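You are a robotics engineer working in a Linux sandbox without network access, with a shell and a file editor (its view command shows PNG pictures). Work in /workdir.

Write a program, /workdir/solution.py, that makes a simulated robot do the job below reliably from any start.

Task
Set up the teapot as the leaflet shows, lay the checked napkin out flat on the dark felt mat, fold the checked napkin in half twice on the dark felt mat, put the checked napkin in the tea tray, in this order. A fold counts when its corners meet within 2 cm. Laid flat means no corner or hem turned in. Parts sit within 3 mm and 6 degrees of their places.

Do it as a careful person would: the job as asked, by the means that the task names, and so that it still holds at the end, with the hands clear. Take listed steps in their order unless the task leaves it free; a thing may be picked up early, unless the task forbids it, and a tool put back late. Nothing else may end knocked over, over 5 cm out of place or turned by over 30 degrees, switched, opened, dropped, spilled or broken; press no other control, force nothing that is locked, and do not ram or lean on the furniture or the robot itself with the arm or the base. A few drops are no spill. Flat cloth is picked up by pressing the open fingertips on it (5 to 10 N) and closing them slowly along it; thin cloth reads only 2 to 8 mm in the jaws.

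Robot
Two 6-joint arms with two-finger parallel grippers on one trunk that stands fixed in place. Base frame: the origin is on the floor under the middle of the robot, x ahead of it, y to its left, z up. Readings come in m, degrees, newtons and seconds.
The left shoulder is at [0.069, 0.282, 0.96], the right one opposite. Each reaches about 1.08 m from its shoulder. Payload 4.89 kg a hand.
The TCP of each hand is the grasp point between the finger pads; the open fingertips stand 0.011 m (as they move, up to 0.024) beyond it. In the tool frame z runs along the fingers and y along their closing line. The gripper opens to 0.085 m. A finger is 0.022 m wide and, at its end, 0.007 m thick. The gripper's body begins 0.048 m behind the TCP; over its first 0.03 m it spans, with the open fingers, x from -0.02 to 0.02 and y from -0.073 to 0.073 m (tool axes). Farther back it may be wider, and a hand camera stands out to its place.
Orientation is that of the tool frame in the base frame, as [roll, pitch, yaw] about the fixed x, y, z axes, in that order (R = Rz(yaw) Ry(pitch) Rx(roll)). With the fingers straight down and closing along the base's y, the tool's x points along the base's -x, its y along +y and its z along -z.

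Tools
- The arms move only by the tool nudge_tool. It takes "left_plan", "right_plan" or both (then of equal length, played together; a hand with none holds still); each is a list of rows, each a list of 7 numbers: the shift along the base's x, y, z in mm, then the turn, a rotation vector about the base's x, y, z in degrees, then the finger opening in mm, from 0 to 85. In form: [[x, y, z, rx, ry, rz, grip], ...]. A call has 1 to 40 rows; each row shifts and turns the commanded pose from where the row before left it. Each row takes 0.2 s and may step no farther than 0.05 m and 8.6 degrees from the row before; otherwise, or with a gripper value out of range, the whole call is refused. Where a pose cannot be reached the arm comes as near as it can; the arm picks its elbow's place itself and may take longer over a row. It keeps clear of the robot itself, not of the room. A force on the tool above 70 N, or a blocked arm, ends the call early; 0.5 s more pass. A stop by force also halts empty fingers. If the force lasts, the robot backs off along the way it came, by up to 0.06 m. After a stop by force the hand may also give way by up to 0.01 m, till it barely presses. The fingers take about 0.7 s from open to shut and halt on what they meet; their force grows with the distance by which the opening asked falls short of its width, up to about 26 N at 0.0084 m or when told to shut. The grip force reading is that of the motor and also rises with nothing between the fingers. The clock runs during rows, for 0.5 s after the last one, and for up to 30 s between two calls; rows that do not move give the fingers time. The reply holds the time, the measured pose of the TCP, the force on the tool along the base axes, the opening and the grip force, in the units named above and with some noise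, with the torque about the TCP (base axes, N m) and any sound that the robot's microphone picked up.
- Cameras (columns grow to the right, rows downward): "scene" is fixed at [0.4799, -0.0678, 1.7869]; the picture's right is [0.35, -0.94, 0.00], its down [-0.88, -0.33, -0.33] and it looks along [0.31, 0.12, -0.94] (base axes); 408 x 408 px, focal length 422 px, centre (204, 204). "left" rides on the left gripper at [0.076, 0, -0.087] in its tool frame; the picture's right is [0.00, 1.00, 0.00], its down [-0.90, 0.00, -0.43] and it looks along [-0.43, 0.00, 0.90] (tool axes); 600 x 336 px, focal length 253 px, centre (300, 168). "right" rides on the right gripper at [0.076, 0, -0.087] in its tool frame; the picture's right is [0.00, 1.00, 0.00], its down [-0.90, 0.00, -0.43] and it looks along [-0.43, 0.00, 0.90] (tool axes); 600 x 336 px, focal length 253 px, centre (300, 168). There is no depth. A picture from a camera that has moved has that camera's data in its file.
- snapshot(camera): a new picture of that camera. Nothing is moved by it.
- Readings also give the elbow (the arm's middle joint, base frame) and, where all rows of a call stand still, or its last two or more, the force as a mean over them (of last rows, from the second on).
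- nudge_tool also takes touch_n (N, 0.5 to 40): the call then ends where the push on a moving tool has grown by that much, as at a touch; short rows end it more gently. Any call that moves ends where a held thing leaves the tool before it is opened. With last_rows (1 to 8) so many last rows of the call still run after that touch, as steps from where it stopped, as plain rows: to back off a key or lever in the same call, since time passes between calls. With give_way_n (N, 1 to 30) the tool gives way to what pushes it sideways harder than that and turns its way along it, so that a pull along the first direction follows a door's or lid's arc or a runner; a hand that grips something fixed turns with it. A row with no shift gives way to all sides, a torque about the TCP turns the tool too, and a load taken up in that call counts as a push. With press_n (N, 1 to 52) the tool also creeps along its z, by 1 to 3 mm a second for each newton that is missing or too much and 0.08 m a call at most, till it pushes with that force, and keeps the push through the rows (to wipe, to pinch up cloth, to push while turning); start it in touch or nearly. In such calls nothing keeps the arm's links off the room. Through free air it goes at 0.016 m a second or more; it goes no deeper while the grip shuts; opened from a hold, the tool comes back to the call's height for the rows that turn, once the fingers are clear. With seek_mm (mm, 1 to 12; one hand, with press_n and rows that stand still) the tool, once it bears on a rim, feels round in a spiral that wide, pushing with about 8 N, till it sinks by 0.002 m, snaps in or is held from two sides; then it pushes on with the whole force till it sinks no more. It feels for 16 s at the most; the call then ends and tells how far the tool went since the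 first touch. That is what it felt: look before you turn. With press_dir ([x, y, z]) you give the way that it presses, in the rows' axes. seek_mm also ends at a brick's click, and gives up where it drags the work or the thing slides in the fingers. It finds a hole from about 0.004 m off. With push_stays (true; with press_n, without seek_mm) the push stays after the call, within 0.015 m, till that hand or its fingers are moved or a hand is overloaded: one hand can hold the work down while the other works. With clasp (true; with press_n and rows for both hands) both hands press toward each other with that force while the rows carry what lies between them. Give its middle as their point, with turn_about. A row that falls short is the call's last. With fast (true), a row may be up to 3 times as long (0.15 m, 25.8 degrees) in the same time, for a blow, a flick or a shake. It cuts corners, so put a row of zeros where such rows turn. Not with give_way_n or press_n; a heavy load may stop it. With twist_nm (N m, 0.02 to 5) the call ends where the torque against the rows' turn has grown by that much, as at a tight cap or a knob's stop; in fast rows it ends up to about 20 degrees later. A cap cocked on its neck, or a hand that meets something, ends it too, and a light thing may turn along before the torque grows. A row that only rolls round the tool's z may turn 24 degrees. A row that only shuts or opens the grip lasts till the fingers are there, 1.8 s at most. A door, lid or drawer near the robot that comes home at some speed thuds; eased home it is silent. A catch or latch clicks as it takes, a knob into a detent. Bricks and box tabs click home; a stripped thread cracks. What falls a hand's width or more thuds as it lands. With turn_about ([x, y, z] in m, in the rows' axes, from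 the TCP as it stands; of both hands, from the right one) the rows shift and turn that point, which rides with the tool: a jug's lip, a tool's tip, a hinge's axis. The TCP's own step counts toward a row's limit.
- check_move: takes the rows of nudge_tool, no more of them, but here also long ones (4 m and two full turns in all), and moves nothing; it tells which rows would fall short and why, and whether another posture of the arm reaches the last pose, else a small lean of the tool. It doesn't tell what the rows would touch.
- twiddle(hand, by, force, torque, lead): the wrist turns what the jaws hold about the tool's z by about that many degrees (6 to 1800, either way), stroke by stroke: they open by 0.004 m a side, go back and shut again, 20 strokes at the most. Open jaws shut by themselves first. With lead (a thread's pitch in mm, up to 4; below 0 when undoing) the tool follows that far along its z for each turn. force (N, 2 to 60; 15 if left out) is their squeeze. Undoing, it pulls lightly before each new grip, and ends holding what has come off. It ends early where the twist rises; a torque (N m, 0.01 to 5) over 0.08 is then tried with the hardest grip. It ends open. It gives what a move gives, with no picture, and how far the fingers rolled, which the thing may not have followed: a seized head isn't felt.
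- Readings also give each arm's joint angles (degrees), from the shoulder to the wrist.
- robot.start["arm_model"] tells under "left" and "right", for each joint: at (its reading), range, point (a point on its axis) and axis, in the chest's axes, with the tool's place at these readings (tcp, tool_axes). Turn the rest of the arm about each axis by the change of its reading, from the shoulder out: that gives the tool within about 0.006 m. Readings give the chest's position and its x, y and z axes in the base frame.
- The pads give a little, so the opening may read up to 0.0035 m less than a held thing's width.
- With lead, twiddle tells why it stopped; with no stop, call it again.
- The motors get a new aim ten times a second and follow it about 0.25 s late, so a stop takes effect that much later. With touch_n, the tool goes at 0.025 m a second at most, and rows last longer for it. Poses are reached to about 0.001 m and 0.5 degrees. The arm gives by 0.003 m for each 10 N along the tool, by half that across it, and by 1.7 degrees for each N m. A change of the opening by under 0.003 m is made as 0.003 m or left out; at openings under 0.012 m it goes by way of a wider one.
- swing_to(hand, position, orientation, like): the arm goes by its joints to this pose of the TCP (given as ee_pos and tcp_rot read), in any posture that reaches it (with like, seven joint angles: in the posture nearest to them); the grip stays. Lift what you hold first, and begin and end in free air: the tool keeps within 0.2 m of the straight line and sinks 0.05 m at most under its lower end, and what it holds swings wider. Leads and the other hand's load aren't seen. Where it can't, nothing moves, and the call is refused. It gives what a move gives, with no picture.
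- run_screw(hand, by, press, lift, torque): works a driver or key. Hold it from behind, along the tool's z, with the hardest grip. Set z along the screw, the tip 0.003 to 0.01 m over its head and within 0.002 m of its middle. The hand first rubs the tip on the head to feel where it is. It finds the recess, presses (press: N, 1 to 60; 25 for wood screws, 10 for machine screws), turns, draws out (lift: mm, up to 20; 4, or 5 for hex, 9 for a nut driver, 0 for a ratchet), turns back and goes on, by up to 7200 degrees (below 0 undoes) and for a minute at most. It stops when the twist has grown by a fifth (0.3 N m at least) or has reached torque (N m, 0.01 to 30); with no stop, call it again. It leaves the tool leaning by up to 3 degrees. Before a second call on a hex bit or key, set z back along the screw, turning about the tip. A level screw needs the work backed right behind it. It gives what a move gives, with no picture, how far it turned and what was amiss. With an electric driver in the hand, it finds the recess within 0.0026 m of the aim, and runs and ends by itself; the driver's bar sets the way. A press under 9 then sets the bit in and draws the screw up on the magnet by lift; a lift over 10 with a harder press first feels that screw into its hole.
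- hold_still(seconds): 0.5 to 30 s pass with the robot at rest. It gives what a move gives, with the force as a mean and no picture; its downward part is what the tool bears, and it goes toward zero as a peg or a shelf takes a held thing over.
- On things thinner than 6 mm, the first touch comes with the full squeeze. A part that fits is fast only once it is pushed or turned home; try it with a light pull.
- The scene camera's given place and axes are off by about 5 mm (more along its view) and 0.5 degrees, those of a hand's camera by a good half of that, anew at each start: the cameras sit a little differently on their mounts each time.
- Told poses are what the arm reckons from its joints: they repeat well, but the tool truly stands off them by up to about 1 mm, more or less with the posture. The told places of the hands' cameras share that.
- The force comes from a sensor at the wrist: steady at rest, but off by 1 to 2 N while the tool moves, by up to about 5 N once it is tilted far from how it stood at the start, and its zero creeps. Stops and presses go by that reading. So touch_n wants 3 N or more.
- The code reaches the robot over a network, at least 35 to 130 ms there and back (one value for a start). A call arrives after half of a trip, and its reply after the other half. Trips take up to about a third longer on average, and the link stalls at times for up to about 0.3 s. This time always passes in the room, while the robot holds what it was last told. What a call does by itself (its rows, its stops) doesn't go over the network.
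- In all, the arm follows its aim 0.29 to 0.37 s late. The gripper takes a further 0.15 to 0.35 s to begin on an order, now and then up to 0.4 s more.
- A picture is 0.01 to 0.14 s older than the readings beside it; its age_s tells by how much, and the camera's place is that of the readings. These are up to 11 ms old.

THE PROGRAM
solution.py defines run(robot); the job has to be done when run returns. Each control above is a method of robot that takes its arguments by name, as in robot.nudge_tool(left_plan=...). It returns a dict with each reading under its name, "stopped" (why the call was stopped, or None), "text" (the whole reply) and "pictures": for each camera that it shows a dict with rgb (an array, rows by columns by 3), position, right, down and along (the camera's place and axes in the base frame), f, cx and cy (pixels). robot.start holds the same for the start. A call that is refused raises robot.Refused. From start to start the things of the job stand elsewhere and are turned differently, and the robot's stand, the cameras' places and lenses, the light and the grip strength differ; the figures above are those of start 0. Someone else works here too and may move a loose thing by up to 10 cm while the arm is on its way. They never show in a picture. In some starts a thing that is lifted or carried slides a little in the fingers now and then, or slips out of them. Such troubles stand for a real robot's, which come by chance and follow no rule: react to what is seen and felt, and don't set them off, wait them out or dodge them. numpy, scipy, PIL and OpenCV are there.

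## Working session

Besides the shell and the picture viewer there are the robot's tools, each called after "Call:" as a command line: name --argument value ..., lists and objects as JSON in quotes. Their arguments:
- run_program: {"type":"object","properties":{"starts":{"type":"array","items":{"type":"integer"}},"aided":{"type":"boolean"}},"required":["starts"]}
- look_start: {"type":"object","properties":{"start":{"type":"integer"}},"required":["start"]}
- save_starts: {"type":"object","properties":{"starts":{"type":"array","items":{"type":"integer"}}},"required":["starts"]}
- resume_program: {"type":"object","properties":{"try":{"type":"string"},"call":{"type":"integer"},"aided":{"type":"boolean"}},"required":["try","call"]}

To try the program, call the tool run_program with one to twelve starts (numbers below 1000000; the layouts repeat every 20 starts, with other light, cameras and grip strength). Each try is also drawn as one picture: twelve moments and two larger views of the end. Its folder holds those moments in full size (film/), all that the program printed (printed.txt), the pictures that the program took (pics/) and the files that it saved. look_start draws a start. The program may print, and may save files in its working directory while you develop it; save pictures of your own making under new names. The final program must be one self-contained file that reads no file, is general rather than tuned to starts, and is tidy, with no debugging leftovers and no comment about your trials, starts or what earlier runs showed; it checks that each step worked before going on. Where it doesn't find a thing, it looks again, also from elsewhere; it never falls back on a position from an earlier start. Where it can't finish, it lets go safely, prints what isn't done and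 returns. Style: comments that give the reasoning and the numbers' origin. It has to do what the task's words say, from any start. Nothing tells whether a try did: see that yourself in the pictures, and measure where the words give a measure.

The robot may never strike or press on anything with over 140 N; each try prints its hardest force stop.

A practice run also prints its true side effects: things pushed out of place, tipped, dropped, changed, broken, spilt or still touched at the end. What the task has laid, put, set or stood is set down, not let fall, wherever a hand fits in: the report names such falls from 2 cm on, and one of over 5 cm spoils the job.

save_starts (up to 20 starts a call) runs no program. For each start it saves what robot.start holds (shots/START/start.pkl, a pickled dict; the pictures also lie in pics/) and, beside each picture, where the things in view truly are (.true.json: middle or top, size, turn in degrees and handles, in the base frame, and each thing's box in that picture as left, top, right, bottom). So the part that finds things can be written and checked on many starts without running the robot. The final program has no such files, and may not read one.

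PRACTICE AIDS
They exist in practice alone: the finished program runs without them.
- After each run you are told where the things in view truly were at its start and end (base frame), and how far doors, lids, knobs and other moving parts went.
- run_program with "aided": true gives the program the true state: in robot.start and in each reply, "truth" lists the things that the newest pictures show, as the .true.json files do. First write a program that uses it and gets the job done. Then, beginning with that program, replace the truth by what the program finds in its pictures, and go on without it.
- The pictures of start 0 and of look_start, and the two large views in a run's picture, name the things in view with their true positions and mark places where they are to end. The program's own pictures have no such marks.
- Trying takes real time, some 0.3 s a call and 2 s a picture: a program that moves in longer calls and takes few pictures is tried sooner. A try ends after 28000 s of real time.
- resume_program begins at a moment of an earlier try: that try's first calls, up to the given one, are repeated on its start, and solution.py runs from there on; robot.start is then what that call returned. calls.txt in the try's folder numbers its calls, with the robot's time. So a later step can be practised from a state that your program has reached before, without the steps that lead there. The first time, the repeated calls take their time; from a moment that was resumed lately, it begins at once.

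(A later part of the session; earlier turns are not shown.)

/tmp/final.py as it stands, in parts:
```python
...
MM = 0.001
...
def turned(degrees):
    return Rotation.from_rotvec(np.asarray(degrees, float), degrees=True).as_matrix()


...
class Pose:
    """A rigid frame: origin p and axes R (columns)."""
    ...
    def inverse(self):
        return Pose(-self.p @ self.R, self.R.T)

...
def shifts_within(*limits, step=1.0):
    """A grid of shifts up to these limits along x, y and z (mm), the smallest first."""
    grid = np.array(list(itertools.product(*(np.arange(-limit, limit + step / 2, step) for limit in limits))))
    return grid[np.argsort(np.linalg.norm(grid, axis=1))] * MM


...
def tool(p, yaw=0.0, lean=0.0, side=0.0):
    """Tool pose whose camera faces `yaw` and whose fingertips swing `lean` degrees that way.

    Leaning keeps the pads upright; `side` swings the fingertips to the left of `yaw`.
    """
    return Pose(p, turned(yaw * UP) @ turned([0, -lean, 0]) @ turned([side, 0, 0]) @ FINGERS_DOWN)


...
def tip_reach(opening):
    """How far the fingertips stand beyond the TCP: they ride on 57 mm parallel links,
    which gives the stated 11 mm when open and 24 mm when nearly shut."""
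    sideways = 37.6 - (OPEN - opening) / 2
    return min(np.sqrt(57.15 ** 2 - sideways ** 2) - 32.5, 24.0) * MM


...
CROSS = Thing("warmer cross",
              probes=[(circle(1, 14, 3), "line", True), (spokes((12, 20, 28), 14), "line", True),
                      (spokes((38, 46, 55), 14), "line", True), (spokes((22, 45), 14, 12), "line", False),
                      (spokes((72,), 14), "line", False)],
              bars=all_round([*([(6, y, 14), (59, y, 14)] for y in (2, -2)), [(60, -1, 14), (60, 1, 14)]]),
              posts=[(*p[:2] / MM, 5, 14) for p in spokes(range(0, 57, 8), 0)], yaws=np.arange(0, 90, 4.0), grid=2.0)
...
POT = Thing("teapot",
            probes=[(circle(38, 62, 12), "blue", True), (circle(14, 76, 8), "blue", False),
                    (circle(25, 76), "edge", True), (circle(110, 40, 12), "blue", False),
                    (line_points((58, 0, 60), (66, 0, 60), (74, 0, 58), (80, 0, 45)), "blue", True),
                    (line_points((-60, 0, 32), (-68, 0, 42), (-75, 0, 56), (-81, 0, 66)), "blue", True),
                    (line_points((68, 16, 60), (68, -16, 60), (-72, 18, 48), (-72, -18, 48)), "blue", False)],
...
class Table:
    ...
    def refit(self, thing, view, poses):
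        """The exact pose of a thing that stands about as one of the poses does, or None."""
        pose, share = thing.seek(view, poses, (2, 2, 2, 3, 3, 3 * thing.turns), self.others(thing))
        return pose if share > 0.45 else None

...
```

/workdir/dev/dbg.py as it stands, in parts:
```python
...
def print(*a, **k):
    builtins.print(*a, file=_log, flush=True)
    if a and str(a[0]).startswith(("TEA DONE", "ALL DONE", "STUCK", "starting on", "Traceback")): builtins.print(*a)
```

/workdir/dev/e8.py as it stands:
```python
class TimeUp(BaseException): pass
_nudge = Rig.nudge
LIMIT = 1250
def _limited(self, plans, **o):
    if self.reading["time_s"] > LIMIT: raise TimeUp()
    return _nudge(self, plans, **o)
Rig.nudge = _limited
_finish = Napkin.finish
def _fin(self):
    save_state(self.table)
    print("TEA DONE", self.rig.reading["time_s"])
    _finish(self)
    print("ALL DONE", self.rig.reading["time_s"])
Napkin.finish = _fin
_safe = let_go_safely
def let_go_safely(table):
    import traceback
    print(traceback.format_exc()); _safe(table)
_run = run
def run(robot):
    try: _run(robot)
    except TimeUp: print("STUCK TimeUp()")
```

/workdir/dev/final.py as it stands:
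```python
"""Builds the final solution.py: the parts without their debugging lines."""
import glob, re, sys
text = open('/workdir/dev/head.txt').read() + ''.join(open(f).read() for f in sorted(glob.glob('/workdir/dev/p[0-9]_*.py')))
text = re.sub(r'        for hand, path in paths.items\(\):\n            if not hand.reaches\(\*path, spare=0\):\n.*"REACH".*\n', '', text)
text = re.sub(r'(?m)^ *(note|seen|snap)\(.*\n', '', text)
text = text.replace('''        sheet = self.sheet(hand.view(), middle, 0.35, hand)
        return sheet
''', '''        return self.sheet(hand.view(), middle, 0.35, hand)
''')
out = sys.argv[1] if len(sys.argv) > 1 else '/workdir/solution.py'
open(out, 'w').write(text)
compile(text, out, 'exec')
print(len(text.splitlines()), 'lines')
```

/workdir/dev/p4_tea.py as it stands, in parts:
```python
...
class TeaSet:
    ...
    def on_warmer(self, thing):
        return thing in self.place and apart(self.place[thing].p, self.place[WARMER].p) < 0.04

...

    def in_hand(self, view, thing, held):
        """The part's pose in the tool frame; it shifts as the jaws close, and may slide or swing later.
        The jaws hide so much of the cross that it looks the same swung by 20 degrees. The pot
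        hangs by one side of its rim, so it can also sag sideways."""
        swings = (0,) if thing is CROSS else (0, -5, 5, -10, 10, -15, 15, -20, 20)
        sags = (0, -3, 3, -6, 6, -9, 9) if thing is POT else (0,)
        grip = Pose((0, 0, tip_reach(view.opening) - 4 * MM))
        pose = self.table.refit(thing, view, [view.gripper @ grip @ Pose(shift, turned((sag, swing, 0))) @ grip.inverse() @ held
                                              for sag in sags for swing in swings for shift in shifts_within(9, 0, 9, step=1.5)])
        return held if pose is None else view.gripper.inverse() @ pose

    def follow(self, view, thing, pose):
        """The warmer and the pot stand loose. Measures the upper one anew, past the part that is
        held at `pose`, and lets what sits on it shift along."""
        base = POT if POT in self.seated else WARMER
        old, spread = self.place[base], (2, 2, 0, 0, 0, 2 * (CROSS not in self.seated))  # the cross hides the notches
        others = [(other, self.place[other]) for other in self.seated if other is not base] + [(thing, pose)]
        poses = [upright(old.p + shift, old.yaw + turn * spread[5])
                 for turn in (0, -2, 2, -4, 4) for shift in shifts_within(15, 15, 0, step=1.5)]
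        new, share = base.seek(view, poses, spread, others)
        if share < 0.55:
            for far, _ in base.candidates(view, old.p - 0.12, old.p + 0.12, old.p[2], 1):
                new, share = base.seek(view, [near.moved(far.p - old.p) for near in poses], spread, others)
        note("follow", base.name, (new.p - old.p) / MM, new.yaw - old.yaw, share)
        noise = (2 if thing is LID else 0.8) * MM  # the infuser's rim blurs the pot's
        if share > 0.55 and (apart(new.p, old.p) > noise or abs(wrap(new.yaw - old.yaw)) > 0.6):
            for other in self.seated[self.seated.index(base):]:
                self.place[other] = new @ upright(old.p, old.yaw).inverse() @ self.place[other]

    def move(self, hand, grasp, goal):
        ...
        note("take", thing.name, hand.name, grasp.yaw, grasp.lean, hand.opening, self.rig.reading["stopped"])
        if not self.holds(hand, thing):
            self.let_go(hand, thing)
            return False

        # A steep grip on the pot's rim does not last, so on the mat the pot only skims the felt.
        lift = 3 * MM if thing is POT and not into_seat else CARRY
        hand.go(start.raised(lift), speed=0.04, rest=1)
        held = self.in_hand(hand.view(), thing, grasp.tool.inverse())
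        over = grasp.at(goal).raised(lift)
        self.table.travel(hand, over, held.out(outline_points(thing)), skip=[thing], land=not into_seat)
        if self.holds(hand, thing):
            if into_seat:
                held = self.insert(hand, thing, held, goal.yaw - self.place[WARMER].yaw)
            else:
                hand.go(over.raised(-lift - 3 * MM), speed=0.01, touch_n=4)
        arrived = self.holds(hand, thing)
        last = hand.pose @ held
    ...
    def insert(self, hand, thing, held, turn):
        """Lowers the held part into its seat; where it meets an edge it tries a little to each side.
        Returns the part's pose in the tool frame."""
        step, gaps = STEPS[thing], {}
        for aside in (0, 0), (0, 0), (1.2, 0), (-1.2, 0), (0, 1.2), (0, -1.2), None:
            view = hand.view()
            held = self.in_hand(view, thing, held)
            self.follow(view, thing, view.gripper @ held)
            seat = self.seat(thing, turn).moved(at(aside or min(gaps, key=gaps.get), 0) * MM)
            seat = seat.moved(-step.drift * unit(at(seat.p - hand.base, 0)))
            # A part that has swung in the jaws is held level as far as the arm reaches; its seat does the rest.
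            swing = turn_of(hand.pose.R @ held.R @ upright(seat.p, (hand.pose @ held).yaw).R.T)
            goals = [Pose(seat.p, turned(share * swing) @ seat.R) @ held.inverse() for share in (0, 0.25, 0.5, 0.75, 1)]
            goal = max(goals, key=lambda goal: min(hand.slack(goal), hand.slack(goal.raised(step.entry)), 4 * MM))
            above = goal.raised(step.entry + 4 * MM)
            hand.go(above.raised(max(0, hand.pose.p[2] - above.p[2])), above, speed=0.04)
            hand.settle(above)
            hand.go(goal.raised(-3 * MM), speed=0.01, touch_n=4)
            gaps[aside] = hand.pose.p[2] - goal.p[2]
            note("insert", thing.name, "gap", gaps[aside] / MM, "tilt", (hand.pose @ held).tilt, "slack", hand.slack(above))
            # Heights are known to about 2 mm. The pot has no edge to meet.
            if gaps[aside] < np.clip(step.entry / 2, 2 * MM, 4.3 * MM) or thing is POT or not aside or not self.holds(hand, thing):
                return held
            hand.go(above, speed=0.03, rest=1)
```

```bash
cd /workdir/dev; python - <<'E'
s=open('p4_tea.py').read()
old=s[s.index("    def in_hand(self, view, thing, held):"):s.index("    def follow(self, view, thing, pose):")]
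new='''    def in_hand(self, view, thing, held, search):
        """The part's pose in the tool frame; it shifts as the jaws close, and may slide or swing later,
        which only a `search` finds. The jaws hide so much of the cross that it looks the same
        swung by 20 degrees. The pot hangs by one side of its rim, so it can also sag sideways."""
        swings = (0,) if thing is CROSS else (0, -5, 5, -10, 10, -15, 15, -20, 20)
        sags = (0, -3, 3, -6, 6, -9, 9) if thing is POT else (0,)
        grip = Pose((0, 0, tip_reach(view.opening) - 4 * MM))
        poses = [view.gripper @ grip @ Pose(shift, turned((sag, swing, 0))) @ grip.inverse() @ held
                 for sag in sags for swing in swings for shift in shifts_within(9, 0, 9, step=1.5)]
        pose = self.table.refit(thing, view, poses if search else poses[:1])
        return held if pose is None else view.gripper.inverse() @ pose

'''
s=s.replace(old,new)
s=s.replace('''        held = self.in_hand(hand.view(), thing, grasp.tool.inverse())
''','''        held = self.in_hand(hand.view(), thing, grasp.tool.inverse(), thing is not CROSS or not self.on_warmer(thing))
''')
s=s.replace('''        for aside in (0, 0), (0, 0), (1.2, 0), (-1.2, 0), (0, 1.2), (0, -1.2), None:
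            view = hand.view()
            held = self.in_hand(view, thing, held)
''','''        for tries, aside in enumerate([(0, 0), (0, 0), (1.2, 0), (-1.2, 0), (0, 1.2), (0, -1.2), None]):
            view = hand.view()
            # The shiny cross hardly stands out over the warmer, so there it is searched for only if it has missed.
            held = self.in_hand(view, thing, held, thing is not CROSS or tries == 1)
''')
open('p4_tea.py','w').write(s)
E
sed -i 's/^LIMIT = .*/LIMIT = 930/' e8.py; ./mk.sh dbg.py e8.py; python -m pyflakes ../solution.py 2>&1 | head; python final.py /tmp/fin.py; python -m pyflakes /tmp/fin.py 2>&1 | head -20; grep -n "in_hand" p4_tea.py; cat f17.py | head -40; cat brief.py
```

```text
2301 ../solution.py
python3.13: No module named pyflakes
2157 lines
python3.13: No module named pyflakes
253:    def in_hand(self, view, thing, held, search):
300:        held = self.in_hand(hand.view(), thing, grasp.tool.inverse(), thing is not CROSS or not self.on_warmer(thing))
335:            held = self.in_hand(view, thing, held, thing is not CROSS or tries == 1)
from off import *
import lib,glob,re,ast; lib.note=lambda *a:None
for d in sorted(glob.glob('/workdir/runs/082_*')+glob.glob('/workdir/runs/096_*')):
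    L=open(d+'/log.txt').read().split('\n'); st=0
    for i,l in enumerate(L[:-2]):
        m=re.match(r'(\d+)(\w+) t ([\d.]+) .*?K (\[\[.*?\]\])',l)
        if m: K=np.array(ast.literal_eval(m[4]),float); name=m[1]+m[2]
        if l.startswith('flat?'): b=re.findall(r'\[.*?\]',l)[1].replace(' ','')
        if l.startswith('margins'):
            mg=np.array([float(x) for x in re.findall(r'[\d.]+',l)]); mg=np.where(mg<19.9,*MARGINS)*MM; st=1
            order=[int(np.argmax(K[:,:2]@v)) for v in ((-1,1),(-1,-1),(1,1),(1,-1))]; z=(K[order,2]-744).astype(int)
        if st==1 and m and m[2]=='drape':
            T=np.array(ast.literal_eval(re.search(r'tips (\[\[.*?\]\])',l)[1]),float); u=unit(at(T[0]-T[1],0)); a=np.cross(u,UP)
            hang=[[int((K[k]-T[j%2])@v) for v in (a,u*(1-2*(j%2)),UP)] for j,k in enumerate(order)]; st=2
        if st==2 and l.startswith('folded?'):
            st=0
            sh,t=seen_view(d.split('/')[-1]+'/'+name)
            frame,half=sh.box(); across=frame.R[:,0]*np.sign(frame.R[:,0]@toward(50))
            hem=upright(frame.p+half[0]*across,heading(-across))
            x,y,_=hem.into(sh.outline).T; e=np.median(x[(np.abs(x)<0.02)&(np.abs(y)<0.03)])
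            f,c=sh.stripes(hem.out((e,-0.048,0)),hem.yaw)
            bare=((f[0]-mg[1]+8*MM)%PITCH-8*MM)/MM
            sc=[int(100*sh.extreme(sh.outline@toward(heading(across)+s)).score) for s in (45,-45)]
            dd=[int(np.linalg.norm(K[order[j]]-K[order[j+2]])) for j in (0,1)]
            print(d[-12:-9],d[-3:],name,'b',b,'z',z,'hang',str(hang).replace(' ',''),'e %.1f bare %.1f c %.2f'%(e/MM,bare,c),'sc',sc,'d',dd)
import sys,re,ast,numpy as np,glob
run=sys.argv[1]
for s in sys.argv[2:]:
    out=[];K=None;n=''
    for l in open(f'/workdir/runs/{run}_start{s}/log.txt'):
        l=l.strip()
        m=re.match(r'(\d+)(\w+) t ([\d.]+) .*?K (\[\[.*?\]\])',l)
        if m: n=m[1];K=np.array(ast.literal_eval(m[4]));t=float(m[3]); 
        if m and m[2] in('f2no',): out.append('f2no')
        if l.startswith('flat?'):
            w=l.split(); b=re.findall(r'\[.*?\]',l); out.append(f'[{n}]{w[1]}/{int(float(w[2])*1000)}{"" if w[3]=="True" else "OUT"}b{b[1].replace(" ","")}')
        elif l.startswith('folded?'):
            h=re.findall(r'[\d.]+',l); D=np.linalg.norm(K[:,None]-K,axis=2)
            d=np.sort(D,1)[:,1].max() if D.max()>150 else D.max()
            out.append(f'F[{n}]{float(h[0])*1000:.0f}x{float(h[1])*1000:.0f}=>{d:.0f}(z{K[:,2].max()-744})')
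        elif l.startswith('shut'): out.append('s'+'+'.join(x[0]+y for x,y in re.findall(r"'(\w+)', ([\d.]+)",l)))
        elif l.startswith('short'): out.append('sh'+','.join('%.0f'%float(x) for x in re.findall(r'-?[\d.]+',l)[:2])+'c'+l.split()[-1])
        elif l.startswith('NIP'): out.append(l.replace(' ','_'))
        elif l.startswith('tip '): out.append('tip'+l.split()[1])
        elif l.startswith('kite'): out.append('kite'+l.split()[1])
        elif l.startswith(('lost','REACH','STUCK','starting','ALL','TEA')): out.append('<'+l[:60].replace('starting on the napkin again','AGAIN')+'>')
    print(s,':',' '.join(out))
```

```bash
cd /workdir/dev; cat > undef.py <<'E'
import ast,sys,builtins,symtable
src=open(sys.argv[1]).read()
top=symtable.symtable(src,'x','exec')
defined={s.get_name() for s in top.get_symbols() if s.is_assigned() or s.is_imported() or s.is_namespace()}|set(dir(builtins))
used=set()
def walk(t,path):
    for s in t.get_symbols():
        if s.is_global() and s.is_referenced():
            used.add(s.get_name())
            if s.get_name() not in defined: print('UNDEFINED',path,s.get_name())
        if t.get_type()=='function' and s.is_local() and s.is_assigned() and not s.is_referenced() and s.get_name()!='_':
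            free=any(s.get_name() in [x.get_name() for x in c.get_symbols()] for c in t.get_children())
            if not free: print('unused local',path,s.get_name())
        if t.get_type()=='function' and s.is_parameter() and not s.is_referenced() and s.get_name() not in('self','_','.0'):
            free=any(s.get_name() in [x.get_name() for x in c.get_symbols()] for c in t.get_children())
            if not free: print('unused param',path,s.get_name())
    for c in t.get_children(): walk(c,path+'.'+c.get_name())
walk(top,'')
tree=ast.parse(src)
attrs={n.attr for n in ast.walk(tree) if isinstance(n,ast.Attribute) and isinstance(n.ctx,ast.Load)}
names={n.id for n in ast.walk(tree) if isinstance(n,ast.Name) and isinstance(n.ctx,ast.Load)}
for n in ast.walk(tree):
    if isinstance(n,(ast.FunctionDef,ast.ClassDef)) and n.name not in attrs|names and not n.name.startswith('__'): print('unused def',n.name)
    if isinstance(n,ast.Attribute) and isinstance(n.ctx,ast.Store) and n.attr not in attrs: print('unused attr',n.attr)
for s in top.get_symbols():
    if s.is_assigned() and s.get_name() not in names: print('unused global',s.get_name())
defs={n.name for n in ast.walk(tree) if isinstance(n,ast.FunctionDef)}|{n.attr for n in ast.walk(tree) if isinstance(n,ast.Attribute) and isinstance(n.ctx,ast.Store)}
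for n in ast.walk(tree):
    if isinstance(n,ast.Attribute) and isinstance(n.value,ast.Name) and n.value.id in('self','sheet','hand','table','view','thing','step') and n.attr not in defs: print('no such attr?',n.value.id,n.attr,n.lineno)
E
python undef.py /tmp/fin.py
```

```text
unused local .yaw_and_swing x
unused local .yaw_and_swing y
unused local .between yaw_a
unused local .between swing_a
unused local .between yaw_b
unused local .between swing_b
unused local .gripper_points grid
unused param .View.sample image
unused local .Rig.nudge first
unused param .Rig.go speed
unused param .Rig.go spin
unused param .resampled step
unused local .resampled run
unused local .Thing.edges along
unused local .Thing.seek tangents
unused param .all_round points
unused param .spokes z
unused param .spokes beside
unused param .Table.others thing
unused param .Table.posts skip
unused local .Table.route share
unused local .Table.travel middle
unused local .Table.travel way
unused param .about pose
unused local .TeaSet.measure_warmer points
unused local .TeaSet.measure_warmer tangents
unused local .TeaSet.plan points
unused local .TeaSet.in_hand swings
unused local .TeaSet.in_hand grip
unused local .TeaSet.follow far
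unused local .TeaSet.insert swing
unused param .Sheet.hems_meet index
unused param .Sheet.hems_meet start
unused param .Sheet.hems_meet end
unused param .Napkin.press rows
unused local .Napkin.pinch drift
unused local .Napkin.drag count
unused local .Napkin.drag rest
unused local .Napkin.is_open corners
unused local .Napkin.hang pose
unused local .Napkin.hang inward
unused local .Napkin.hang leg
unused param .Napkin.drape.through place
unused param .Napkin.drape.through stops
unused local .Napkin.folded frame
unused local .Napkin.nip step
unused def on_level
unused def force
no such attr? self PATTERNS 1415
no such attr? self STEPS 1413
no such attr? self STEPS 1413
```

Call:
run_program --starts '[200,201,203,204,207,209,211,213,214,215,217,218]' --aided true

```text
start 200: the program ran to its end; ended at 852 s after 443 calls; force stops 0; side effects: none; picture: runs/097_start200/film.png
truly, at the start (base frame, m): tealight glass middle [0.765, -0.06, 0.749], turned -12.0 degrees; tealight middle [0.672, -0.007, 0.751], turned 19.0 degrees; warmer cross middle [0.703, 0.22, 0.75], turned 25.0 degrees; teapot middle [0.952, 0.131, 0.781], turned -160.0 degrees; tea infuser middle [0.86, -0.037, 0.773], turned 97.0 degrees; teapot lid middle [0.784, 0.054, 0.759], turned -47.0 degrees; checked napkin middle [0.793, 0.402, 0.757], its own corners [[0.72, 0.49, 0.741], [0.764, 0.375, 0.743], [0.844, 0.32, 0.784], [0.82, 0.459, 0.741]], 30% lying open; dark felt mat top [0.828, 0.07, 0.743], turned 180.0 degrees; tea tray top [0.843, -0.26, 0.746], turned 180.0 degrees; tea tray middle [0.843, -0.26, 0.752], turned -90.0 degrees
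truly, at the end (base frame, m): tealight glass middle [0.971, -0.261, 0.758], turned -78.0 degrees; tealight middle [0.97, -0.261, 0.764], turned -4.0 degrees; warmer cross middle [0.97, -0.261, 0.789], turned 0.0 degrees; teapot middle [0.969, -0.26, 0.834], turned -90.0 degrees; tea infuser middle [0.969, -0.262, 0.852], turned 85.0 degrees; teapot lid middle [0.97, -0.262, 0.891], turned -70.0 degrees; checked napkin middle [0.772, -0.262, 0.749], its own corners [[0.7, -0.196, 0.747], [0.714, -0.195, 0.749], [0.7, -0.207, 0.75], [0.703, -0.207, 0.747]], 26% lying open; dark felt mat top [0.828, 0.07, 0.743], turned 180.0 degrees; tea tray top [0.843, -0.26, 0.746], turned 180.0 degrees
TEA DONE 359.8
ALL DONE 848.2

start 201: the program ran to its end; ended at 931 s after 480 calls; force stops 0; side effects: wj napkin is still touched; picture: runs/097_start201/film.png
truly, at the start (base frame, m): tealight glass middle [0.716, -0.19, 0.749], turned 104.0 degrees; tealight middle [0.701, -0.1, 0.751], turned 128.0 degrees; warmer cross middle [0.724, 0.044, 0.75], turned -48.0 degrees; teapot middle [0.907, 0.044, 0.781], turned 112.0 degrees; tea infuser middle [0.791, -0.19, 0.773], turned -86.0 degrees; teapot lid middle [0.853, -0.113, 0.759], turned 176.0 degrees; checked napkin middle [0.797, 0.299, 0.758], its own corners [[0.742, 0.395, 0.757], [0.775, 0.283, 0.741], [0.828, 0.185, 0.741], [0.843, 0.395, 0.741]], 33% lying open; dark felt mat top [0.828, -0.03, 0.743], turned 180.0 degrees; tea tray top [0.843, -0.36, 0.746], turned 180.0 degrees; tea tray middle [0.843, -0.36, 0.752], turned -90.0 degrees
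truly, at the end (base frame, m): warmer cross middle [0.969, -0.36, 0.789], turned -90.0 degrees; teapot middle [0.97, -0.359, 0.834], turned -90.0 degrees; tea infuser middle [0.971, -0.361, 0.852], turned -101.0 degrees; teapot lid middle [0.972, -0.36, 0.891], turned 159.0 degrees; checked napkin middle [0.699, -0.006, 0.749], its own corners [[0.802, 0.013, 0.744], [0.667, -0.169, 0.778], [0.817, -0.031, 0.762], [0.679, 0.17, 0.749]], 43% lying open; dark felt mat top [0.828, -0.03, 0.743], turned 180.0 degrees; tea tray top [0.843, -0.36, 0.746], turned 180.0 degrees; tea tray middle [0.843, -0.36, 0.752], turned -90.0 degrees; tea set leaflet middle [1.158, 0.004, 0.873], turned -95.0 degrees; tea warmer middle [0.971, -0.36, 0.768], turned -90.0 degrees
TEA DONE 349.4
starting on the napkin again: the two layers could not be pinched up together
starting on the napkin again: the napkin slipped
STUCK TimeUp()

start 203: the program ran to its end; ended at 930 s after 474 calls; force stops 0; side effects: wj napkin is still touched; picture: runs/097_start203/film.png
truly, at the start (base frame, m): tealight glass middle [0.712, -0.075, 0.749], turned 95.0 degrees; tealight middle [0.748, -0.198, 0.751], turned -11.0 degrees; warmer cross middle [0.742, 0.103, 0.75], turned -165.0 degrees; teapot middle [0.949, -0.011, 0.781], turned 2.0 degrees; tea infuser middle [0.919, -0.174, 0.773], turned 117.0 degrees; teapot lid middle [0.811, -0.122, 0.759], turned -95.0 degrees; checked napkin middle [0.782, 0.302, 0.757], its own corners [[0.75, 0.407, 0.741], [0.749, 0.271, 0.743], [0.795, 0.205, 0.741], [0.832, 0.363, 0.741]], 30% lying open; dark felt mat top [0.828, -0.03, 0.743], turned -180.0 degrees; tea tray top [0.843, -0.36, 0.746], turned -180.0 degrees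; tea tray middle [0.843, -0.36, 0.752], turned -90.0 degrees
truly, at the end (base frame, m): warmer cross middle [0.97, -0.36, 0.789], turned -180.0 degrees; teapot middle [0.971, -0.358, 0.834], turned -89.0 degrees; tea infuser middle [0.971, -0.36, 0.852], turned 106.0 degrees; teapot lid middle [0.972, -0.36, 0.891], turned -113.0 degrees; checked napkin middle [0.72, -0.022, 0.752], its own corners [[0.787, -0.058, 0.752], [0.66, -0.169, 0.76], [0.809, -0.084, 0.76], [0.739, 0.152, 0.765]], 35% lying open; dark felt mat top [0.828, -0.03, 0.743], turned -180.0 degrees; tea tray top [0.843, -0.36, 0.746], turned 180.0 degrees; tea tray middle [0.843, -0.36, 0.752], turned -90.0 degrees; tea warmer middle [0.971, -0.36, 0.768], turned -90.0 degrees; tea set leaflet middle [1.179, -0.027, 0.873], turned -90.0 degrees
TEA DONE 330.8
starting on the napkin again: the two layers could not be pinched up together
STUCK TimeUp()

start 204: the program ran to its end; ended at 797 s after 415 calls; force stops 0; side effects: none; picture: runs/097_start204/film.png
truly, at the start (base frame, m): tealight glass middle [0.646, -0.201, 0.749], turned -111.0 degrees; tealight middle [0.833, -0.253, 0.751], turned -98.0 degrees; warmer cross middle [0.73, -0.063, 0.75], turned -102.0 degrees; teapot middle [0.942, -0.09, 0.781], turned 131.0 degrees; tea infuser middle [0.747, -0.221, 0.773], turned 59.0 degrees; teapot lid middle [0.948, -0.255, 0.759], turned 104.0 degrees; checked napkin middle [0.815, 0.193, 0.757], its own corners [[0.764, 0.285, 0.743], [0.777, 0.164, 0.743], [0.816, 0.112, 0.743], [0.869, 0.241, 0.741]], 30% lying open; dark felt mat top [0.828, -0.13, 0.743], turned 180.0 degrees; tea tray top [0.843, -0.46, 0.746], turned 180.0 degrees
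truly, at the end (base frame, m): tealight middle [0.971, -0.461, 0.764], turned -112.0 degrees; warmer cross middle [0.97, -0.461, 0.789], turned -90.0 degrees; teapot middle [0.971, -0.459, 0.834], turned -89.0 degrees; tea infuser middle [0.97, -0.461, 0.852], turned 42.0 degrees; teapot lid middle [0.971, -0.461, 0.891], turned 92.0 degrees; checked napkin middle [0.774, -0.458, 0.749], its own corners [[0.707, -0.396, 0.747], [0.705, -0.399, 0.748], [0.702, -0.401, 0.756], [0.705, -0.401, 0.747]], 26% lying open; dark felt mat top [0.828, -0.13, 0.743], turned 180.0 degrees; tea tray top [0.843, -0.46, 0.746], turned 180.0 degrees
TEA DONE 357.0
ALL DONE 794.0

start 207: the program ran to its end; ended at 930 s after 473 calls; force stops 0; side effects: wj napkin is still touched; picture: runs/097_start207/film.png
truly, at the start (base frame, m): tealight glass middle [0.668, -0.081, 0.749], turned 130.0 degrees; tealight middle [1.001, -0.109, 0.751], turned 118.0 degrees; warmer cross middle [0.752, 0.076, 0.75], turned 114.0 degrees; teapot middle [0.948, 0.077, 0.781], turned -155.0 degrees; tea infuser middle [0.911, -0.114, 0.773], turned -136.0 degrees; teapot lid middle [0.789, -0.079, 0.759], turned 61.0 degrees; checked napkin middle [0.816, 0.335, 0.758], its own corners [[0.718, 0.397, 0.741], [0.789, 0.305, 0.743], [0.846, 0.247, 0.741], [0.857, 0.427, 0.741]], 32% lying open; dark felt mat top [0.828, -0.03, 0.743], turned 180.0 degrees; tea tray top [0.843, -0.36, 0.746], turned 180.0 degrees; tea tray middle [0.843, -0.36, 0.752], turned -90.0 degrees
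truly, at the end (base frame, m): tealight glass middle [0.971, -0.361, 0.758], turned 105.0 degrees; tealight middle [0.971, -0.361, 0.764], turned 104.0 degrees; warmer cross middle [0.97, -0.36, 0.789], turned 90.0 degrees; teapot middle [0.971, -0.359, 0.834], turned -91.0 degrees; tea infuser middle [0.97, -0.361, 0.852], turned -153.0 degrees; teapot lid middle [0.972, -0.361, 0.891], turned 40.0 degrees; checked napkin middle [0.679, 0.009, 0.749], its own corners [[0.654, -0.171, 0.77], [0.743, -0.066, 0.745], [0.659, 0.041, 0.752], [0.765, 0.055, 0.745]], 41% lying open; dark felt mat top [0.828, -0.03, 0.743], turned 180.0 degrees; tea tray top [0.843, -0.36, 0.746], turned 180.0 degrees; tea tray middle [0.843, -0.36, 0.752], turned -90.0 degrees; tea warmer middle [0.971, -0.36, 0.768], turned -90.0 degrees
TEA DONE 355.0
starting on the napkin again: the folded napkin could not be taken up with its corners together
starting on the napkin again: it did not open into a triangle
STUCK TimeUp()

start 209: the program ran to its end; ended at 825 s after 407 calls; force stops 0; side effects: none; picture: runs/097_start209/film.png
truly, at the start (base frame, m): tealight glass middle [0.746, -0.242, 0.749], turned 35.0 degrees; tealight middle [0.654, -0.281, 0.751], turned -117.0 degrees; warmer cross middle [0.751, -0.1, 0.75], turned 9.0 degrees; teapot middle [0.937, -0.046, 0.781], turned -133.0 degrees; tea infuser middle [0.953, -0.228, 0.773], turned 27.0 degrees; teapot lid middle [0.843, -0.253, 0.759], turned -165.0 degrees; checked napkin middle [0.889, 0.185, 0.757], its own corners [[0.816, 0.287, 0.741], [0.854, 0.181, 0.743], [0.978, 0.052, 0.748], [0.906, 0.232, 0.741]], 38% lying open; dark felt mat top [0.828, -0.13, 0.743], turned 180.0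 degrees; tea tray top [0.843, -0.46, 0.746], turned 180.0 degrees; tea tray middle [0.843, -0.46, 0.752], turned -90.0 degrees; tea warmer middle [0.971, -0.46, 0.768], turned -90.0 degrees
truly, at the end (base frame, m): tealight middle [0.97, -0.46, 0.764], turned -164.0 degrees; warmer cross middle [0.971, -0.46, 0.789], turned 0.0 degrees; teapot middle [0.969, -0.458, 0.834], turned -89.0 degrees; tea infuser middle [0.969, -0.46, 0.852], turned 12.0 degrees; teapot lid middle [0.969, -0.46, 0.891], turned -180.0 degrees; checked napkin middle [0.772, -0.452, 0.748], its own corners [[0.7, -0.394, 0.75], [0.705, -0.396, 0.747], [0.704, -0.389, 0.748], [0.703, -0.392, 0.749]], 27% lying open; dark felt mat top [0.828, -0.13, 0.743], turned 180.0 degrees; tea tray top [0.843, -0.46, 0.746], turned 180.0 degrees
TEA DONE 339.5
ALL DONE 821.3

start 211: the program ran to its end; ended at 847 s after 421 calls; force stops 0; side effects: none; picture: runs/097_start211/film.png
truly, at the start (base frame, m): tealight glass middle [0.764, -0.11, 0.749], turned 86.0 degrees; tealight middle [0.715, -0.172, 0.751], turned 4.0 degrees; warmer cross middle [0.753, 0.022, 0.75], turned 163.0 degrees; teapot middle [0.908, 0.011, 0.781], turned -90.0 degrees; tea infuser middle [0.878, -0.174, 0.773], turned 168.0 degrees; teapot lid middle [1.004, -0.019, 0.759], turned 92.0 degrees; checked napkin middle [0.811, 0.292, 0.758], its own corners [[0.741, 0.372, 0.741], [0.78, 0.262, 0.743], [0.853, 0.217, 0.77], [0.821, 0.366, 0.741]], 28% lying open; dark felt mat top [0.828, -0.03, 0.743], turned 180.0 degrees; tea tray top [0.843, -0.36, 0.746], turned 180.0 degrees
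truly, at the end (base frame, m): tealight glass middle [0.97, -0.36, 0.758], turned 66.0 degrees; tealight middle [0.97, -0.36, 0.764], turned -11.0 degrees; warmer cross middle [0.97, -0.36, 0.789], turned 90.0 degrees; teapot middle [0.971, -0.358, 0.834], turned -90.0 degrees; tea infuser middle [0.97, -0.36, 0.852], turned 156.0 degrees; teapot lid middle [0.972, -0.359, 0.891], turned 77.0 degrees; checked napkin middle [0.769, -0.364, 0.748], its own corners [[0.7, -0.299, 0.747], [0.717, -0.317, 0.749], [0.698, -0.308, 0.756], [0.704, -0.305, 0.747]], 27% lying open; dark felt mat top [0.828, -0.03, 0.743], turned 180.0 degrees; tea tray top [0.843, -0.36, 0.746], turned 180.0 degrees
TEA DONE 311.2
ALL DONE 843.2

start 213: the program ran to its end; ended at 931 s after 464 calls; force stops 0; side effects: none; picture: runs/097_start213/film.png
truly, at the start (base frame, m): tealight glass middle [0.715, -0.113, 0.749], turned 80.0 degrees; tealight middle [0.657, -0.196, 0.751], turned 58.0 degrees; warmer cross middle [0.716, 0.1, 0.75], turned -143.0 degrees; teapot middle [0.931, 0.012, 0.781], turned 115.0 degrees; tea infuser middle [0.927, -0.154, 0.773], turned 3.0 degrees; teapot lid middle [0.842, -0.149, 0.759], turned 177.0 degrees; checked napkin middle [0.847, 0.278, 0.756], its own corners [[0.785, 0.392, 0.741], [0.798, 0.27, 0.743], [0.857, 0.139, 0.745], [0.923, 0.352, 0.741]], 38% lying open; dark felt mat top [0.828, -0.03, 0.743], turned -180.0 degrees; tea tray top [0.843, -0.36, 0.746], turned -180.0 degrees
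truly, at the end (base frame, m): warmer cross middle [0.971, -0.36, 0.789], turned 180.0 degrees; teapot middle [0.97, -0.359, 0.834], turned -90.0 degrees; tea infuser middle [0.97, -0.361, 0.852], turned -11.0 degrees; teapot lid middle [0.971, -0.361, 0.891], turned 162.0 degrees; checked napkin middle [0.741, 0.306, 0.753], its own corners [[0.758, 0.255, 0.749], [0.644, 0.207, 0.766], [0.821, 0.243, 0.741], [0.749, 0.451, 0.741]], 35% lying open; dark felt mat top [0.828, -0.03, 0.743], turned -180.0 degrees; tea tray top [0.843, -0.36, 0.746], turned -180.0 degrees
TEA DONE 341.6
starting on the napkin again: the top layer does not slide
starting on the napkin again: the napkin slipped
STUCK TimeUp()

start 214: the program ran to its end; ended at 934 s after 471 calls; force stops 0; side effects: wj napkin is still touched; picture: runs/097_start214/film.png
truly, at the start (base frame, m): tealight glass middle [0.713, -0.223, 0.749], turned 45.0 degrees; tealight middle [0.983, -0.206, 0.751], turned -133.0 degrees; warmer cross middle [0.757, -0.084, 0.75], turned -16.0 degrees; teapot middle [0.962, -0.059, 0.781], turned -4.0 degrees; tea infuser middle [0.891, -0.208, 0.773], turned 111.0 degrees; teapot lid middle [0.87, 0.064, 0.759], turned -111.0 degrees; checked napkin middle [0.844, 0.24, 0.755], its own corners [[0.798, 0.345, 0.741], [0.814, 0.223, 0.741], [0.883, 0.107, 0.741], [0.896, 0.313, 0.741]], 36% lying open; dark felt mat top [0.828, -0.08, 0.743], turned 180.0 degrees; tea tray top [0.843, -0.41, 0.746], turned 180.0 degrees; tea tray middle [0.843, -0.41, 0.752], turned -90.0 degrees; tea warmer middle [0.971, -0.41, 0.768], turned -90.0 degrees
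truly, at the end (base frame, m): warmer cross middle [0.97, -0.41, 0.789], turned 0.0 degrees; teapot middle [0.97, -0.409, 0.834], turned -90.0 degrees; tea infuser middle [0.97, -0.411, 0.852], turned 97.0 degrees; teapot lid middle [0.971, -0.411, 0.891], turned -142.0 degrees; checked napkin middle [0.801, -0.083, 0.744], its own corners [[0.943, 0.048, 0.744], [0.939, -0.22, 0.744], [0.664, -0.223, 0.743], [0.667, 0.058, 0.744]], 98% lying open; dark felt mat top [0.828, -0.08, 0.743], turned 180.0 degrees; tea tray top [0.843, -0.41, 0.746], turned 180.0 degrees; tea tray middle [0.843, -0.41, 0.752], turned -90.0 degrees; tea warmer middle [0.971, -0.41, 0.768], turned -90.0 degrees
TEA DONE 300.6
starting on the napkin again: the corners do not meet
STUCK TimeUp()

start 215: the program ran to its end; ended at 932 s after 469 calls; force stops 0; side effects: none; picture: runs/097_start215/film.png
truly, at the start (base frame, m): tealight glass middle [0.823, 0.168, 0.749], turned 99.0 degrees; tealight middle [0.924, -0.092, 0.751], turned -139.0 degrees; warmer cross middle [0.67, 0.049, 0.75], turned -171.0 degrees; teapot middle [0.916, 0.046, 0.781], turned 89.0 degrees; tea infuser middle [0.794, 0.083, 0.773], turned 12.0 degrees; teapot lid middle [0.716, -0.102, 0.759], turned -150.0 degrees; checked napkin middle [0.833, 0.335, 0.758], its own corners [[0.843, 0.445, 0.741], [0.804, 0.326, 0.743], [0.809, 0.24, 0.741], [0.897, 0.381, 0.741]], 30% lying open; dark felt mat top [0.828, 0.02, 0.743], turned 180.0 degrees; tea tray top [0.843, -0.31, 0.746], turned 180.0 degrees; tea tray middle [0.843, -0.31, 0.752], turned -90.0 degrees
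truly, at the end (base frame, m): tealight glass middle [0.971, -0.31, 0.758], turned 52.0 degrees; tealight middle [0.971, -0.31, 0.764], turned 162.0 degrees; warmer cross middle [0.97, -0.311, 0.789], turned -180.0 degrees; teapot middle [0.97, -0.309, 0.834], turned -90.0 degrees; tea infuser middle [0.97, -0.311, 0.852], turned -15.0 degrees; teapot lid middle [0.971, -0.31, 0.891], turned -169.0 degrees; checked napkin middle [0.771, -0.308, 0.75], its own corners [[0.7, -0.247, 0.747], [0.707, -0.246, 0.748], [0.706, -0.249, 0.749], [0.704, -0.251, 0.747]], 26% lying open; dark felt mat top [0.828, 0.02, 0.743], turned 180.0 degrees; tea tray top [0.843, -0.311, 0.746], turned 180.0 degrees; tea tray middle [0.843, -0.311, 0.752], turned -90.0 degrees; tea warmer middle [0.971, -0.311, 0.768], turned -90.0 degrees
TEA DONE 365.7
STUCK TimeUp()

start 217: the program ran to its end; ended at 930 s after 465 calls; force stops 0; side effects: none; picture: runs/097_start217/film.png
truly, at the start (base frame, m): tealight glass middle [0.716, -0.044, 0.749], turned 76.0 degrees; tealight middle [0.789, -0.03, 0.751], turned -80.0 degrees; warmer cross middle [0.759, 0.074, 0.75], turned -85.0 degrees; teapot middle [0.935, 0.087, 0.781], turned 85.0 degrees; tea infuser middle [0.893, -0.076, 0.773], turned 134.0 degrees; teapot lid middle [0.799, -0.114, 0.759], turned 10.0 degrees; checked napkin middle [0.867, 0.291, 0.757], its own corners [[0.846, 0.403, 0.741], [0.838, 0.269, 0.741], [0.849, 0.213, 0.741], [0.922, 0.352, 0.741]], 29% lying open; dark felt mat top [0.828, -0.03, 0.743], turned 180.0 degrees; tea tray top [0.843, -0.36, 0.746], turned 180.0 degrees; tea tray middle [0.843, -0.36, 0.752], turned -90.0 degrees
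truly, at the end (base frame, m): warmer cross middle [0.97, -0.36, 0.789], turned -90.0 degrees; teapot middle [0.972, -0.359, 0.834], turned -90.0 degrees; tea infuser middle [0.972, -0.36, 0.852], turned 115.0 degrees; teapot lid middle [0.973, -0.36, 0.891], turned -9.0 degrees; checked napkin middle [0.859, -0.012, 0.749], its own corners [[0.967, -0.159, 0.754], [0.946, 0.075, 0.746], [0.778, 0.151, 0.744], [0.713, -0.118, 0.744]], 79% lying open; dark felt mat top [0.828, -0.03, 0.743], turned 180.0 degrees; tea warmer middle [0.971, -0.36, 0.768], turned -90.0 degrees; tea tray middle [0.843, -0.36, 0.752], turned -90.0 degrees; tea set leaflet middle [1.18, 0.002, 0.873], turned -86.0 degrees
TEA DONE 349.2
starting on the napkin again: the corners do not meet
STUCK TimeUp()

start 218: the program ran to its end; ended at 813 s after 409 calls; force stops 0; side effects: none; picture: runs/097_start218/film.png
truly, at the start (base frame, m): tealight glass middle [0.673, -0.158, 0.749], turned -154.0 degrees; tealight middle [0.649, -0.067, 0.751], turned 100.0 degrees; warmer cross middle [0.75, 0.012, 0.75], turned 177.0 degrees; teapot middle [0.907, 0.057, 0.781], turned -93.0 degrees; tea infuser middle [0.892, -0.145, 0.773], turned -95.0 degrees; teapot lid middle [0.801, -0.107, 0.759], turned 4.0 degrees; checked napkin middle [0.878, 0.301, 0.761], its own corners [[0.836, 0.397, 0.741], [0.839, 0.275, 0.743], [0.878, 0.229, 0.763], [0.928, 0.349, 0.741]], 26% lying open; dark felt mat top [0.828, -0.03, 0.743], turned 180.0 degrees; tea tray top [0.843, -0.36, 0.746], turned 180.0 degrees; tea tray middle [0.843, -0.36, 0.752], turned -90.0 degrees
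truly, at the end (base frame, m): tealight glass middle [0.97, -0.36, 0.758], turned -173.0 degrees; tealight middle [0.97, -0.36, 0.764], turned 73.0 degrees; warmer cross middle [0.971, -0.36, 0.789], turned 180.0 degrees; teapot middle [0.97, -0.359, 0.834], turned -90.0 degrees; tea infuser middle [0.97, -0.36, 0.852], turned -108.0 degrees; teapot lid middle [0.971, -0.36, 0.891], turned -15.0 degrees; checked napkin middle [0.778, -0.36, 0.749], its own corners [[0.711, -0.297, 0.747], [0.709, -0.296, 0.748], [0.707, -0.3, 0.752], [0.717, -0.299, 0.746]], 26% lying open; dark felt mat top [0.828, -0.03, 0.743], turned 180.0 degrees; tea tray top [0.843, -0.36, 0.746], turned 180.0 degrees
TEA DONE 350.4
ALL DONE 809.3
```

```bash
cd /workdir/dev; python brief.py 097 200 201 203 204 207 209 211 213 214 215 217 218
```

```text
200 : <TEA DONE 359.8> sl2.3 kite0.333 sr1.9 tip0.237 sl2.3 [11]0.814/21b[0,1,0,0] [11]0.814/21b[0,1,0,0] [12]0.962/6b[0,1,0,0] [13]0.963/7b[0,0,0,0] sl1.9+r2.3 F[15]140x281=>6(z3) sr7.2+l2.7 F[24]142x156=>25(z3) sh16,4c0.316 F[25]148x149=>26(z1) sh1,-0c0.343 sr1.9 F[27]147x149=>26(z4) sh8,2c0.352 F[28]146x153=>30(z0) sh-1,2c0.344 sr6.8 sh7,1c0.345 F[32]146x147=>18(z6) sh10,0c0.345 <ALL DONE 848.2>
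201 : <TEA DONE 349.4> sl2.4 kite0.295 sr1.9 tip0.22 sl2.9 sl1.9 [12]0.803/42b[2,3,45,0] [12]0.803/42b[2,3,45,0] [13]0.949/11b[0,0,0,0] [13]0.949/11b[0,0,0,0] [14]0.97/9b[1,1,3,0] [15]0.971/9b[0,1,3,0] sl1.9+r1.9 F[17]142x279=>9(z10) sr1.7+l1.9 <AGAIN: the two layers could not be pi> sl0.0 sl5.5 <lost stopped in row 4 (left hand): the held thing left the t> <AGAIN: the napkin slipped> sl1.9 kite0.3 sr0.0 sr1.9 tip0.222 <STUCK TimeUp()>
203 : <TEA DONE 330.8> sl2.0 kite0.338 sr2.0 tip0.245 sl2.3 [11]0.89/14b[2,1,0,0] [11]0.89/14b[2,1,0,0] [12]0.983/7b[0,1,0,0] [13]0.982/7b[0,1,0,0] sl2.0+r2.3 F[15]142x281=>8(z7) sr7.3+l2.0 <AGAIN: the two layers could not be pi> sl1.3 sl2.0 kite0.312 sr0.0 sr2.6 tip0.23 sl5.6 sl5.0 sl7.6 sl2.3 <STUCK TimeUp()>
204 : <TEA DONE 357.0> sl2.3 kite0.29 sr2.0 tip0.245 sl2.0 [11]0.855/17b[0,3,0,0] [11]0.855/17b[0,3,0,0] [12]0.966/8b[0,3,0,0] [13]0.968/8b[0,2,0,0] sl2.3+r2.0 F[16]141x283=>11(z12) sr2.0+l2.3 F[25]143x146=>12(z6) sh5,2c0.338 F[26]142x143=>11(z6) sh1,2c0.34 sr3.9 sh4,1c0.287 F[30]139x143=>11(z12) sh3,0c0.342 <ALL DONE 794.0>
207 : <TEA DONE 355.0> sl2.4 kite0.315 sr2.0 tip0.234 sl2.0 [11]0.838/24b[0,9,0,0] [11]0.838/24b[0,9,0,0] [12]0.957/10b[0,9,0,0] [13]0.959/9b[0,4,0,0] sl2.4+r2.0 F[15]141x282=>10(z6) sr5.2+l3.2 F[23]143x146=>16(z9) sh8,8c0.35 F[24]142x145=>17(z8) sh2,8c0.35 sr2.0 F[26]141x143=>17(z9) sh4,6c0.351 F[27]143x143=>22(z8) sh3,5c0.347 sr2.0 F[29]142x143=>18(z9) sh4,4c0.351 <AGAIN: the folded napkin could not be> sl0.0 sl2.0 kite0.268 sr2.0 tip0.173 <AGAIN: it did not open into a triangl> <STUCK TimeUp()>
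209 : <TEA DONE 339.5> sl2.1 kite0.345 sr3.6 tip0.231 sl2.1 [11]0.741/42b[2,1,0,0] [11]0.741/42b[2,1,0,0] [12]0.916/11b[1,1,0,0] [12]0.916/11b[1,1,0,0] [13]0.955/6b[0,1,2,2] [14]0.958/7b[0,0,3,0] sl2.1+r2.3 F[17]141x280=>11(z4) sr2.9+l2.3 F[23]140x146=>24(z2) sh6,2c0.357 F[24]141x142=>26(z1) sh-1,5c0.355 sr3.9 sh10,-6c0.267 F[27]141x143=>15(z2) sh4,1c0.354 F[28]141x142=>16(z2) sh1,0c0.354 sr4.4 sh2,-0c0.356 F[32]141x144=>7(z6) sh1,1c0.354 <ALL DONE 821.3>
211 : <TEA DONE 311.2> sl2.4 kite0.338 sr1.9 tip0.24 sl1.9 [11]0.801/31b[0,12,0,0] [11]0.801/31b[0,12,0,0] [12]0.948/13b[0,9,0,0] [12]0.948/13b[0,9,0,0] [13]0.951/13b[0,9,0,0] [13]0.951/13b[0,9,0,0] [14]0.956/11OUTb[0,9,0,0] [14]0.956/11OUTb[0,9,0,0] [15]0.953/13b[0,9,0,0] [15]0.953/13b[0,9,0,0] [16]0.959/11OUTb[0,9,0,0] [16]0.959/11OUTb[0,9,0,0] [17]0.958/11b[0,9,0,0] [18]0.965/11b[0,4,0,0] sl2.4+r1.9 F[21]141x282=>10(z8) sr1.9+l2.4 F[29]142x151=>25(z10) sh12,1c0.332 F[30]143x145=>24(z7) sh1,1c0.337 sr3.2 sh6,2c0.351 F[34]141x146=>25(z12) sh6,1c0.339 <ALL DONE 843.2>
213 : <TEA DONE 341.6> sl2.8 kite0.313 sr2.0 tip0.228 sl6.8 sl2.4 [12]0.696/36b[2,10,0,0] [12]0.696/36b[2,10,0,0] [13]0.947/7b[0,10,0,0] [13]0.947/7b[0,10,0,0] [14]0.952/7b[0,9,0,1] [14]0.952/7b[0,9,0,1] [15]0.966/4b[0,10,0,1] [16]0.968/5b[0,4,0,0] sl2.4+r2.4 F[18]140x282=>8(z1) <AGAIN: the top layer does not slide> sl0.8 sl2.0 kite0.306 sr1.6 <lost stopped in row 16 (right hand): the held thing left the> <AGAIN: the napkin slipped> sl2.4 kite0.223 <STUCK TimeUp()>
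214 : <TEA DONE 300.6> sl2.0 kite0.348 sr2.0 tip0.239 sl2.0 [11]0.837/19b[0,2,0,0] [11]0.837/19b[0,2,0,0] [12]0.966/9b[0,2,0,0] [13]0.967/10b[0,1,0,0] sl2.0+r2.0 F[16]142x280=>8(z6) sr6.4+l2.8 F[24]162x180=>105(z0) <AGAIN: the corners do not meet> sl2.0 kite0.274 sl0.0 sl12.4 kite0.297 sr0.0 sr0.0 sr2.8 tip0.227 sl2.4 [40]0.8/26b[0,1,0,0] [40]0.8/26b[0,1,0,0] <STUCK TimeUp()>
215 : <TEA DONE 365.7> sl2.3 kite0.313 sr2.3 tip0.246 sl2.1 [11]0.753/35b[1,2,0,0] [11]0.753/35b[1,2,0,0] [12]0.959/11b[1,1,0,6] [13]0.964/7b[0,0,0,7] [14]0.976/6b[0,0,4,7] [15]0.975/5b[0,0,1,6] [16]0.976/5b[0,0,2,6] [17]0.977/5b[0,0,2,6] [18]0.978/5b[0,0,1,5] [18]0.978/5b[0,0,1,5] sl2.1+r2.1 F[21]141x281=>5(z4) sr2.1+l2.3 F[29]147x150=>15(z3) sh9,10c0.358 F[30]142x145=>17(z1) sh2,7c0.351 sr3.7 sh4,4c0.356 <STUCK TimeUp()>
217 : <TEA DONE 349.2> sl2.4 kite0.353 sr2.0 tip0.236 sl2.0 [11]0.864/25b[0,1,0,0] [11]0.864/25b[0,1,0,0] [12]0.973/9b[0,1,0,0] [13]0.972/8b[0,0,0,0] sl2.0+r2.0 F[16]141x282=>5(z3) sr2.0+l3.2 F[24]173x194=>136(z2) <AGAIN: the corners do not meet> sl2.4 kite0.346 sr2.4 tip0.237 sl7.2 sl3.6 sl2.8 sl2.4 <STUCK TimeUp()>
218 : <TEA DONE 350.4> sl2.4 kite0.332 sr6.0 tip0.212 sl1.6 [11]0.751/44b[1,7,0,0] [11]0.751/44b[1,7,0,0] [12]0.951/16b[2,9,0,0] [12]0.951/16b[2,9,0,0] [13]0.962/12b[3,8,0,6] [14]0.966/11b[1,5,0,3] sl2.4+r2.0 F[16]140x277=>16(z15) sr2.4+l3.2 F[25]143x144=>12(z5) sh5,2c0.342 F[26]139x147=>13(z6) sh0,1c0.329 sr4.0 sh2,2c0.335 F[30]142x143=>12(z8) sh3,-1c0.338 <ALL DONE 809.3>
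```

```bash
cd /workdir/dev; sed -i "s#glob.glob('/workdir/runs/082_\*')+glob.glob('/workdir/runs/096_\*')#glob.glob('/workdir/runs/097_*')#" f17.py; python f17.py; grep -H "^bare" /workdir/runs/097_*/log.txt | sed 's#/workdir/runs/097_start##; s#/log.txt:bare##' | tr '\n' ';'
```

```text
097 200 15look b [0,0,0,0] z [3 2 0 0] hang [[-5,19,-121],[0,16,-122],[18,12,-113],[2,20,-114]] e 0.6 bare -0.3 c 0.35 sc [80, 95] d [6, 6]
097 201 17look b [0,1,3,0] z [3 5 8 2] hang [[-1,16,-117],[-15,11,-121],[24,14,-109],[8,18,-114]] e 0.5 bare 1.8 c 0.33 sc [95, 94] d [8, 5]
097 203 15look b [0,1,0,0] z [3 1 3 3] hang [[-4,16,-121],[-5,15,-124],[13,13,-114],[11,19,-118]] e 0.6 bare 2.5 c 0.34 sc [95, 94] d [7, 5]
097 204 16look b [0,2,0,0] z [1 9 8 3] hang [[3,16,-119],[-6,12,-123],[18,10,-111],[11,19,-117]] e 0.4 bare 0.3 c 0.34 sc [91, 93] d [11, 6]
097 207 15look b [0,4,0,0] z [0 9 5 2] hang [[-7,13,-121],[-11,10,-119],[10,9,-115],[12,26,-115]] e 0.6 bare -0.4 c 0.33 sc [95, 95] d [4, 10]
097 209 17look b [0,0,3,0] z [0 0 1 0] hang [[-1,24,-120],[9,15,-121],[8,14,-115],[7,19,-114]] e 0.7 bare 6.1 c 0.34 sc [80, 93] d [11, 3]
097 211 21look b [0,4,0,0] z [ 0 10  5  4] hang [[1,19,-121],[-16,4,-118],[21,9,-115],[12,22,-115]] e 2.4 bare 0.7 c 0.34 sc [90, 93] d [7, 9]
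097 213 18look b [0,4,0,0] z [ 3 11  0  0] hang [[-14,15,-120],[-19,7,-117],[9,13,-115],[-2,18,-113]] e 0.8 bare -0.0 c 0.33 sc [95, 93] d [3, 7]
097 214 16look b [0,1,0,0] z [0 1 4 0] hang [[5,17,-122],[-12,16,-121],[13,13,-114],[0,20,-114]] e 0.5 bare 0.4 c 0.34 sc [92, 95] d [7, 5]
097 215 21look b [0,0,1,5] z [4 2 0 0] hang [[-5,19,-120],[-12,14,-116],[22,13,-116],[9,19,-111]] e 0.6 bare 3.0 c 0.34 sc [93, 92] d [4, 1]
097 217 16look b [0,0,0,0] z [8 2 2 0] hang [[-7,14,-118],[-8,16,-122],[14,11,-113],[5,19,-114]] e 0.4 bare 1.9 c 0.34 sc [94, 90] d [5, 3]
097 218 16look b [1,5,0,3] z [ 3 15 13  1] hang [[-1,17,-122],[-17,8,-116],[32,10,-111],[10,18,-116]] e 0.6 bare -0.5 c 0.33 sc [97, 95] d [16, 3]
200 -0.274;200 4.997;200 5.5;200 6.737;201 1.813;201 4.816;201 5.592;203 2.495;203 3.86;203 3.296;203 6.095;204 0.348;204 3.15;204 4.485;204 8.236;207 -0.411;207 3.742;207 5.793;209 6.059;211 0.68;211 3.91;211 5.97;213 -0.045;213 2.489;213 5.013;213 4.5;214 0.444;214 3.69;214 6.727;215 3.014;215 4.308;215 6.381;217 1.928;217 4.389;217 6.331;218 -0.501;218 3.853;218 4.617;218 5.703;
```

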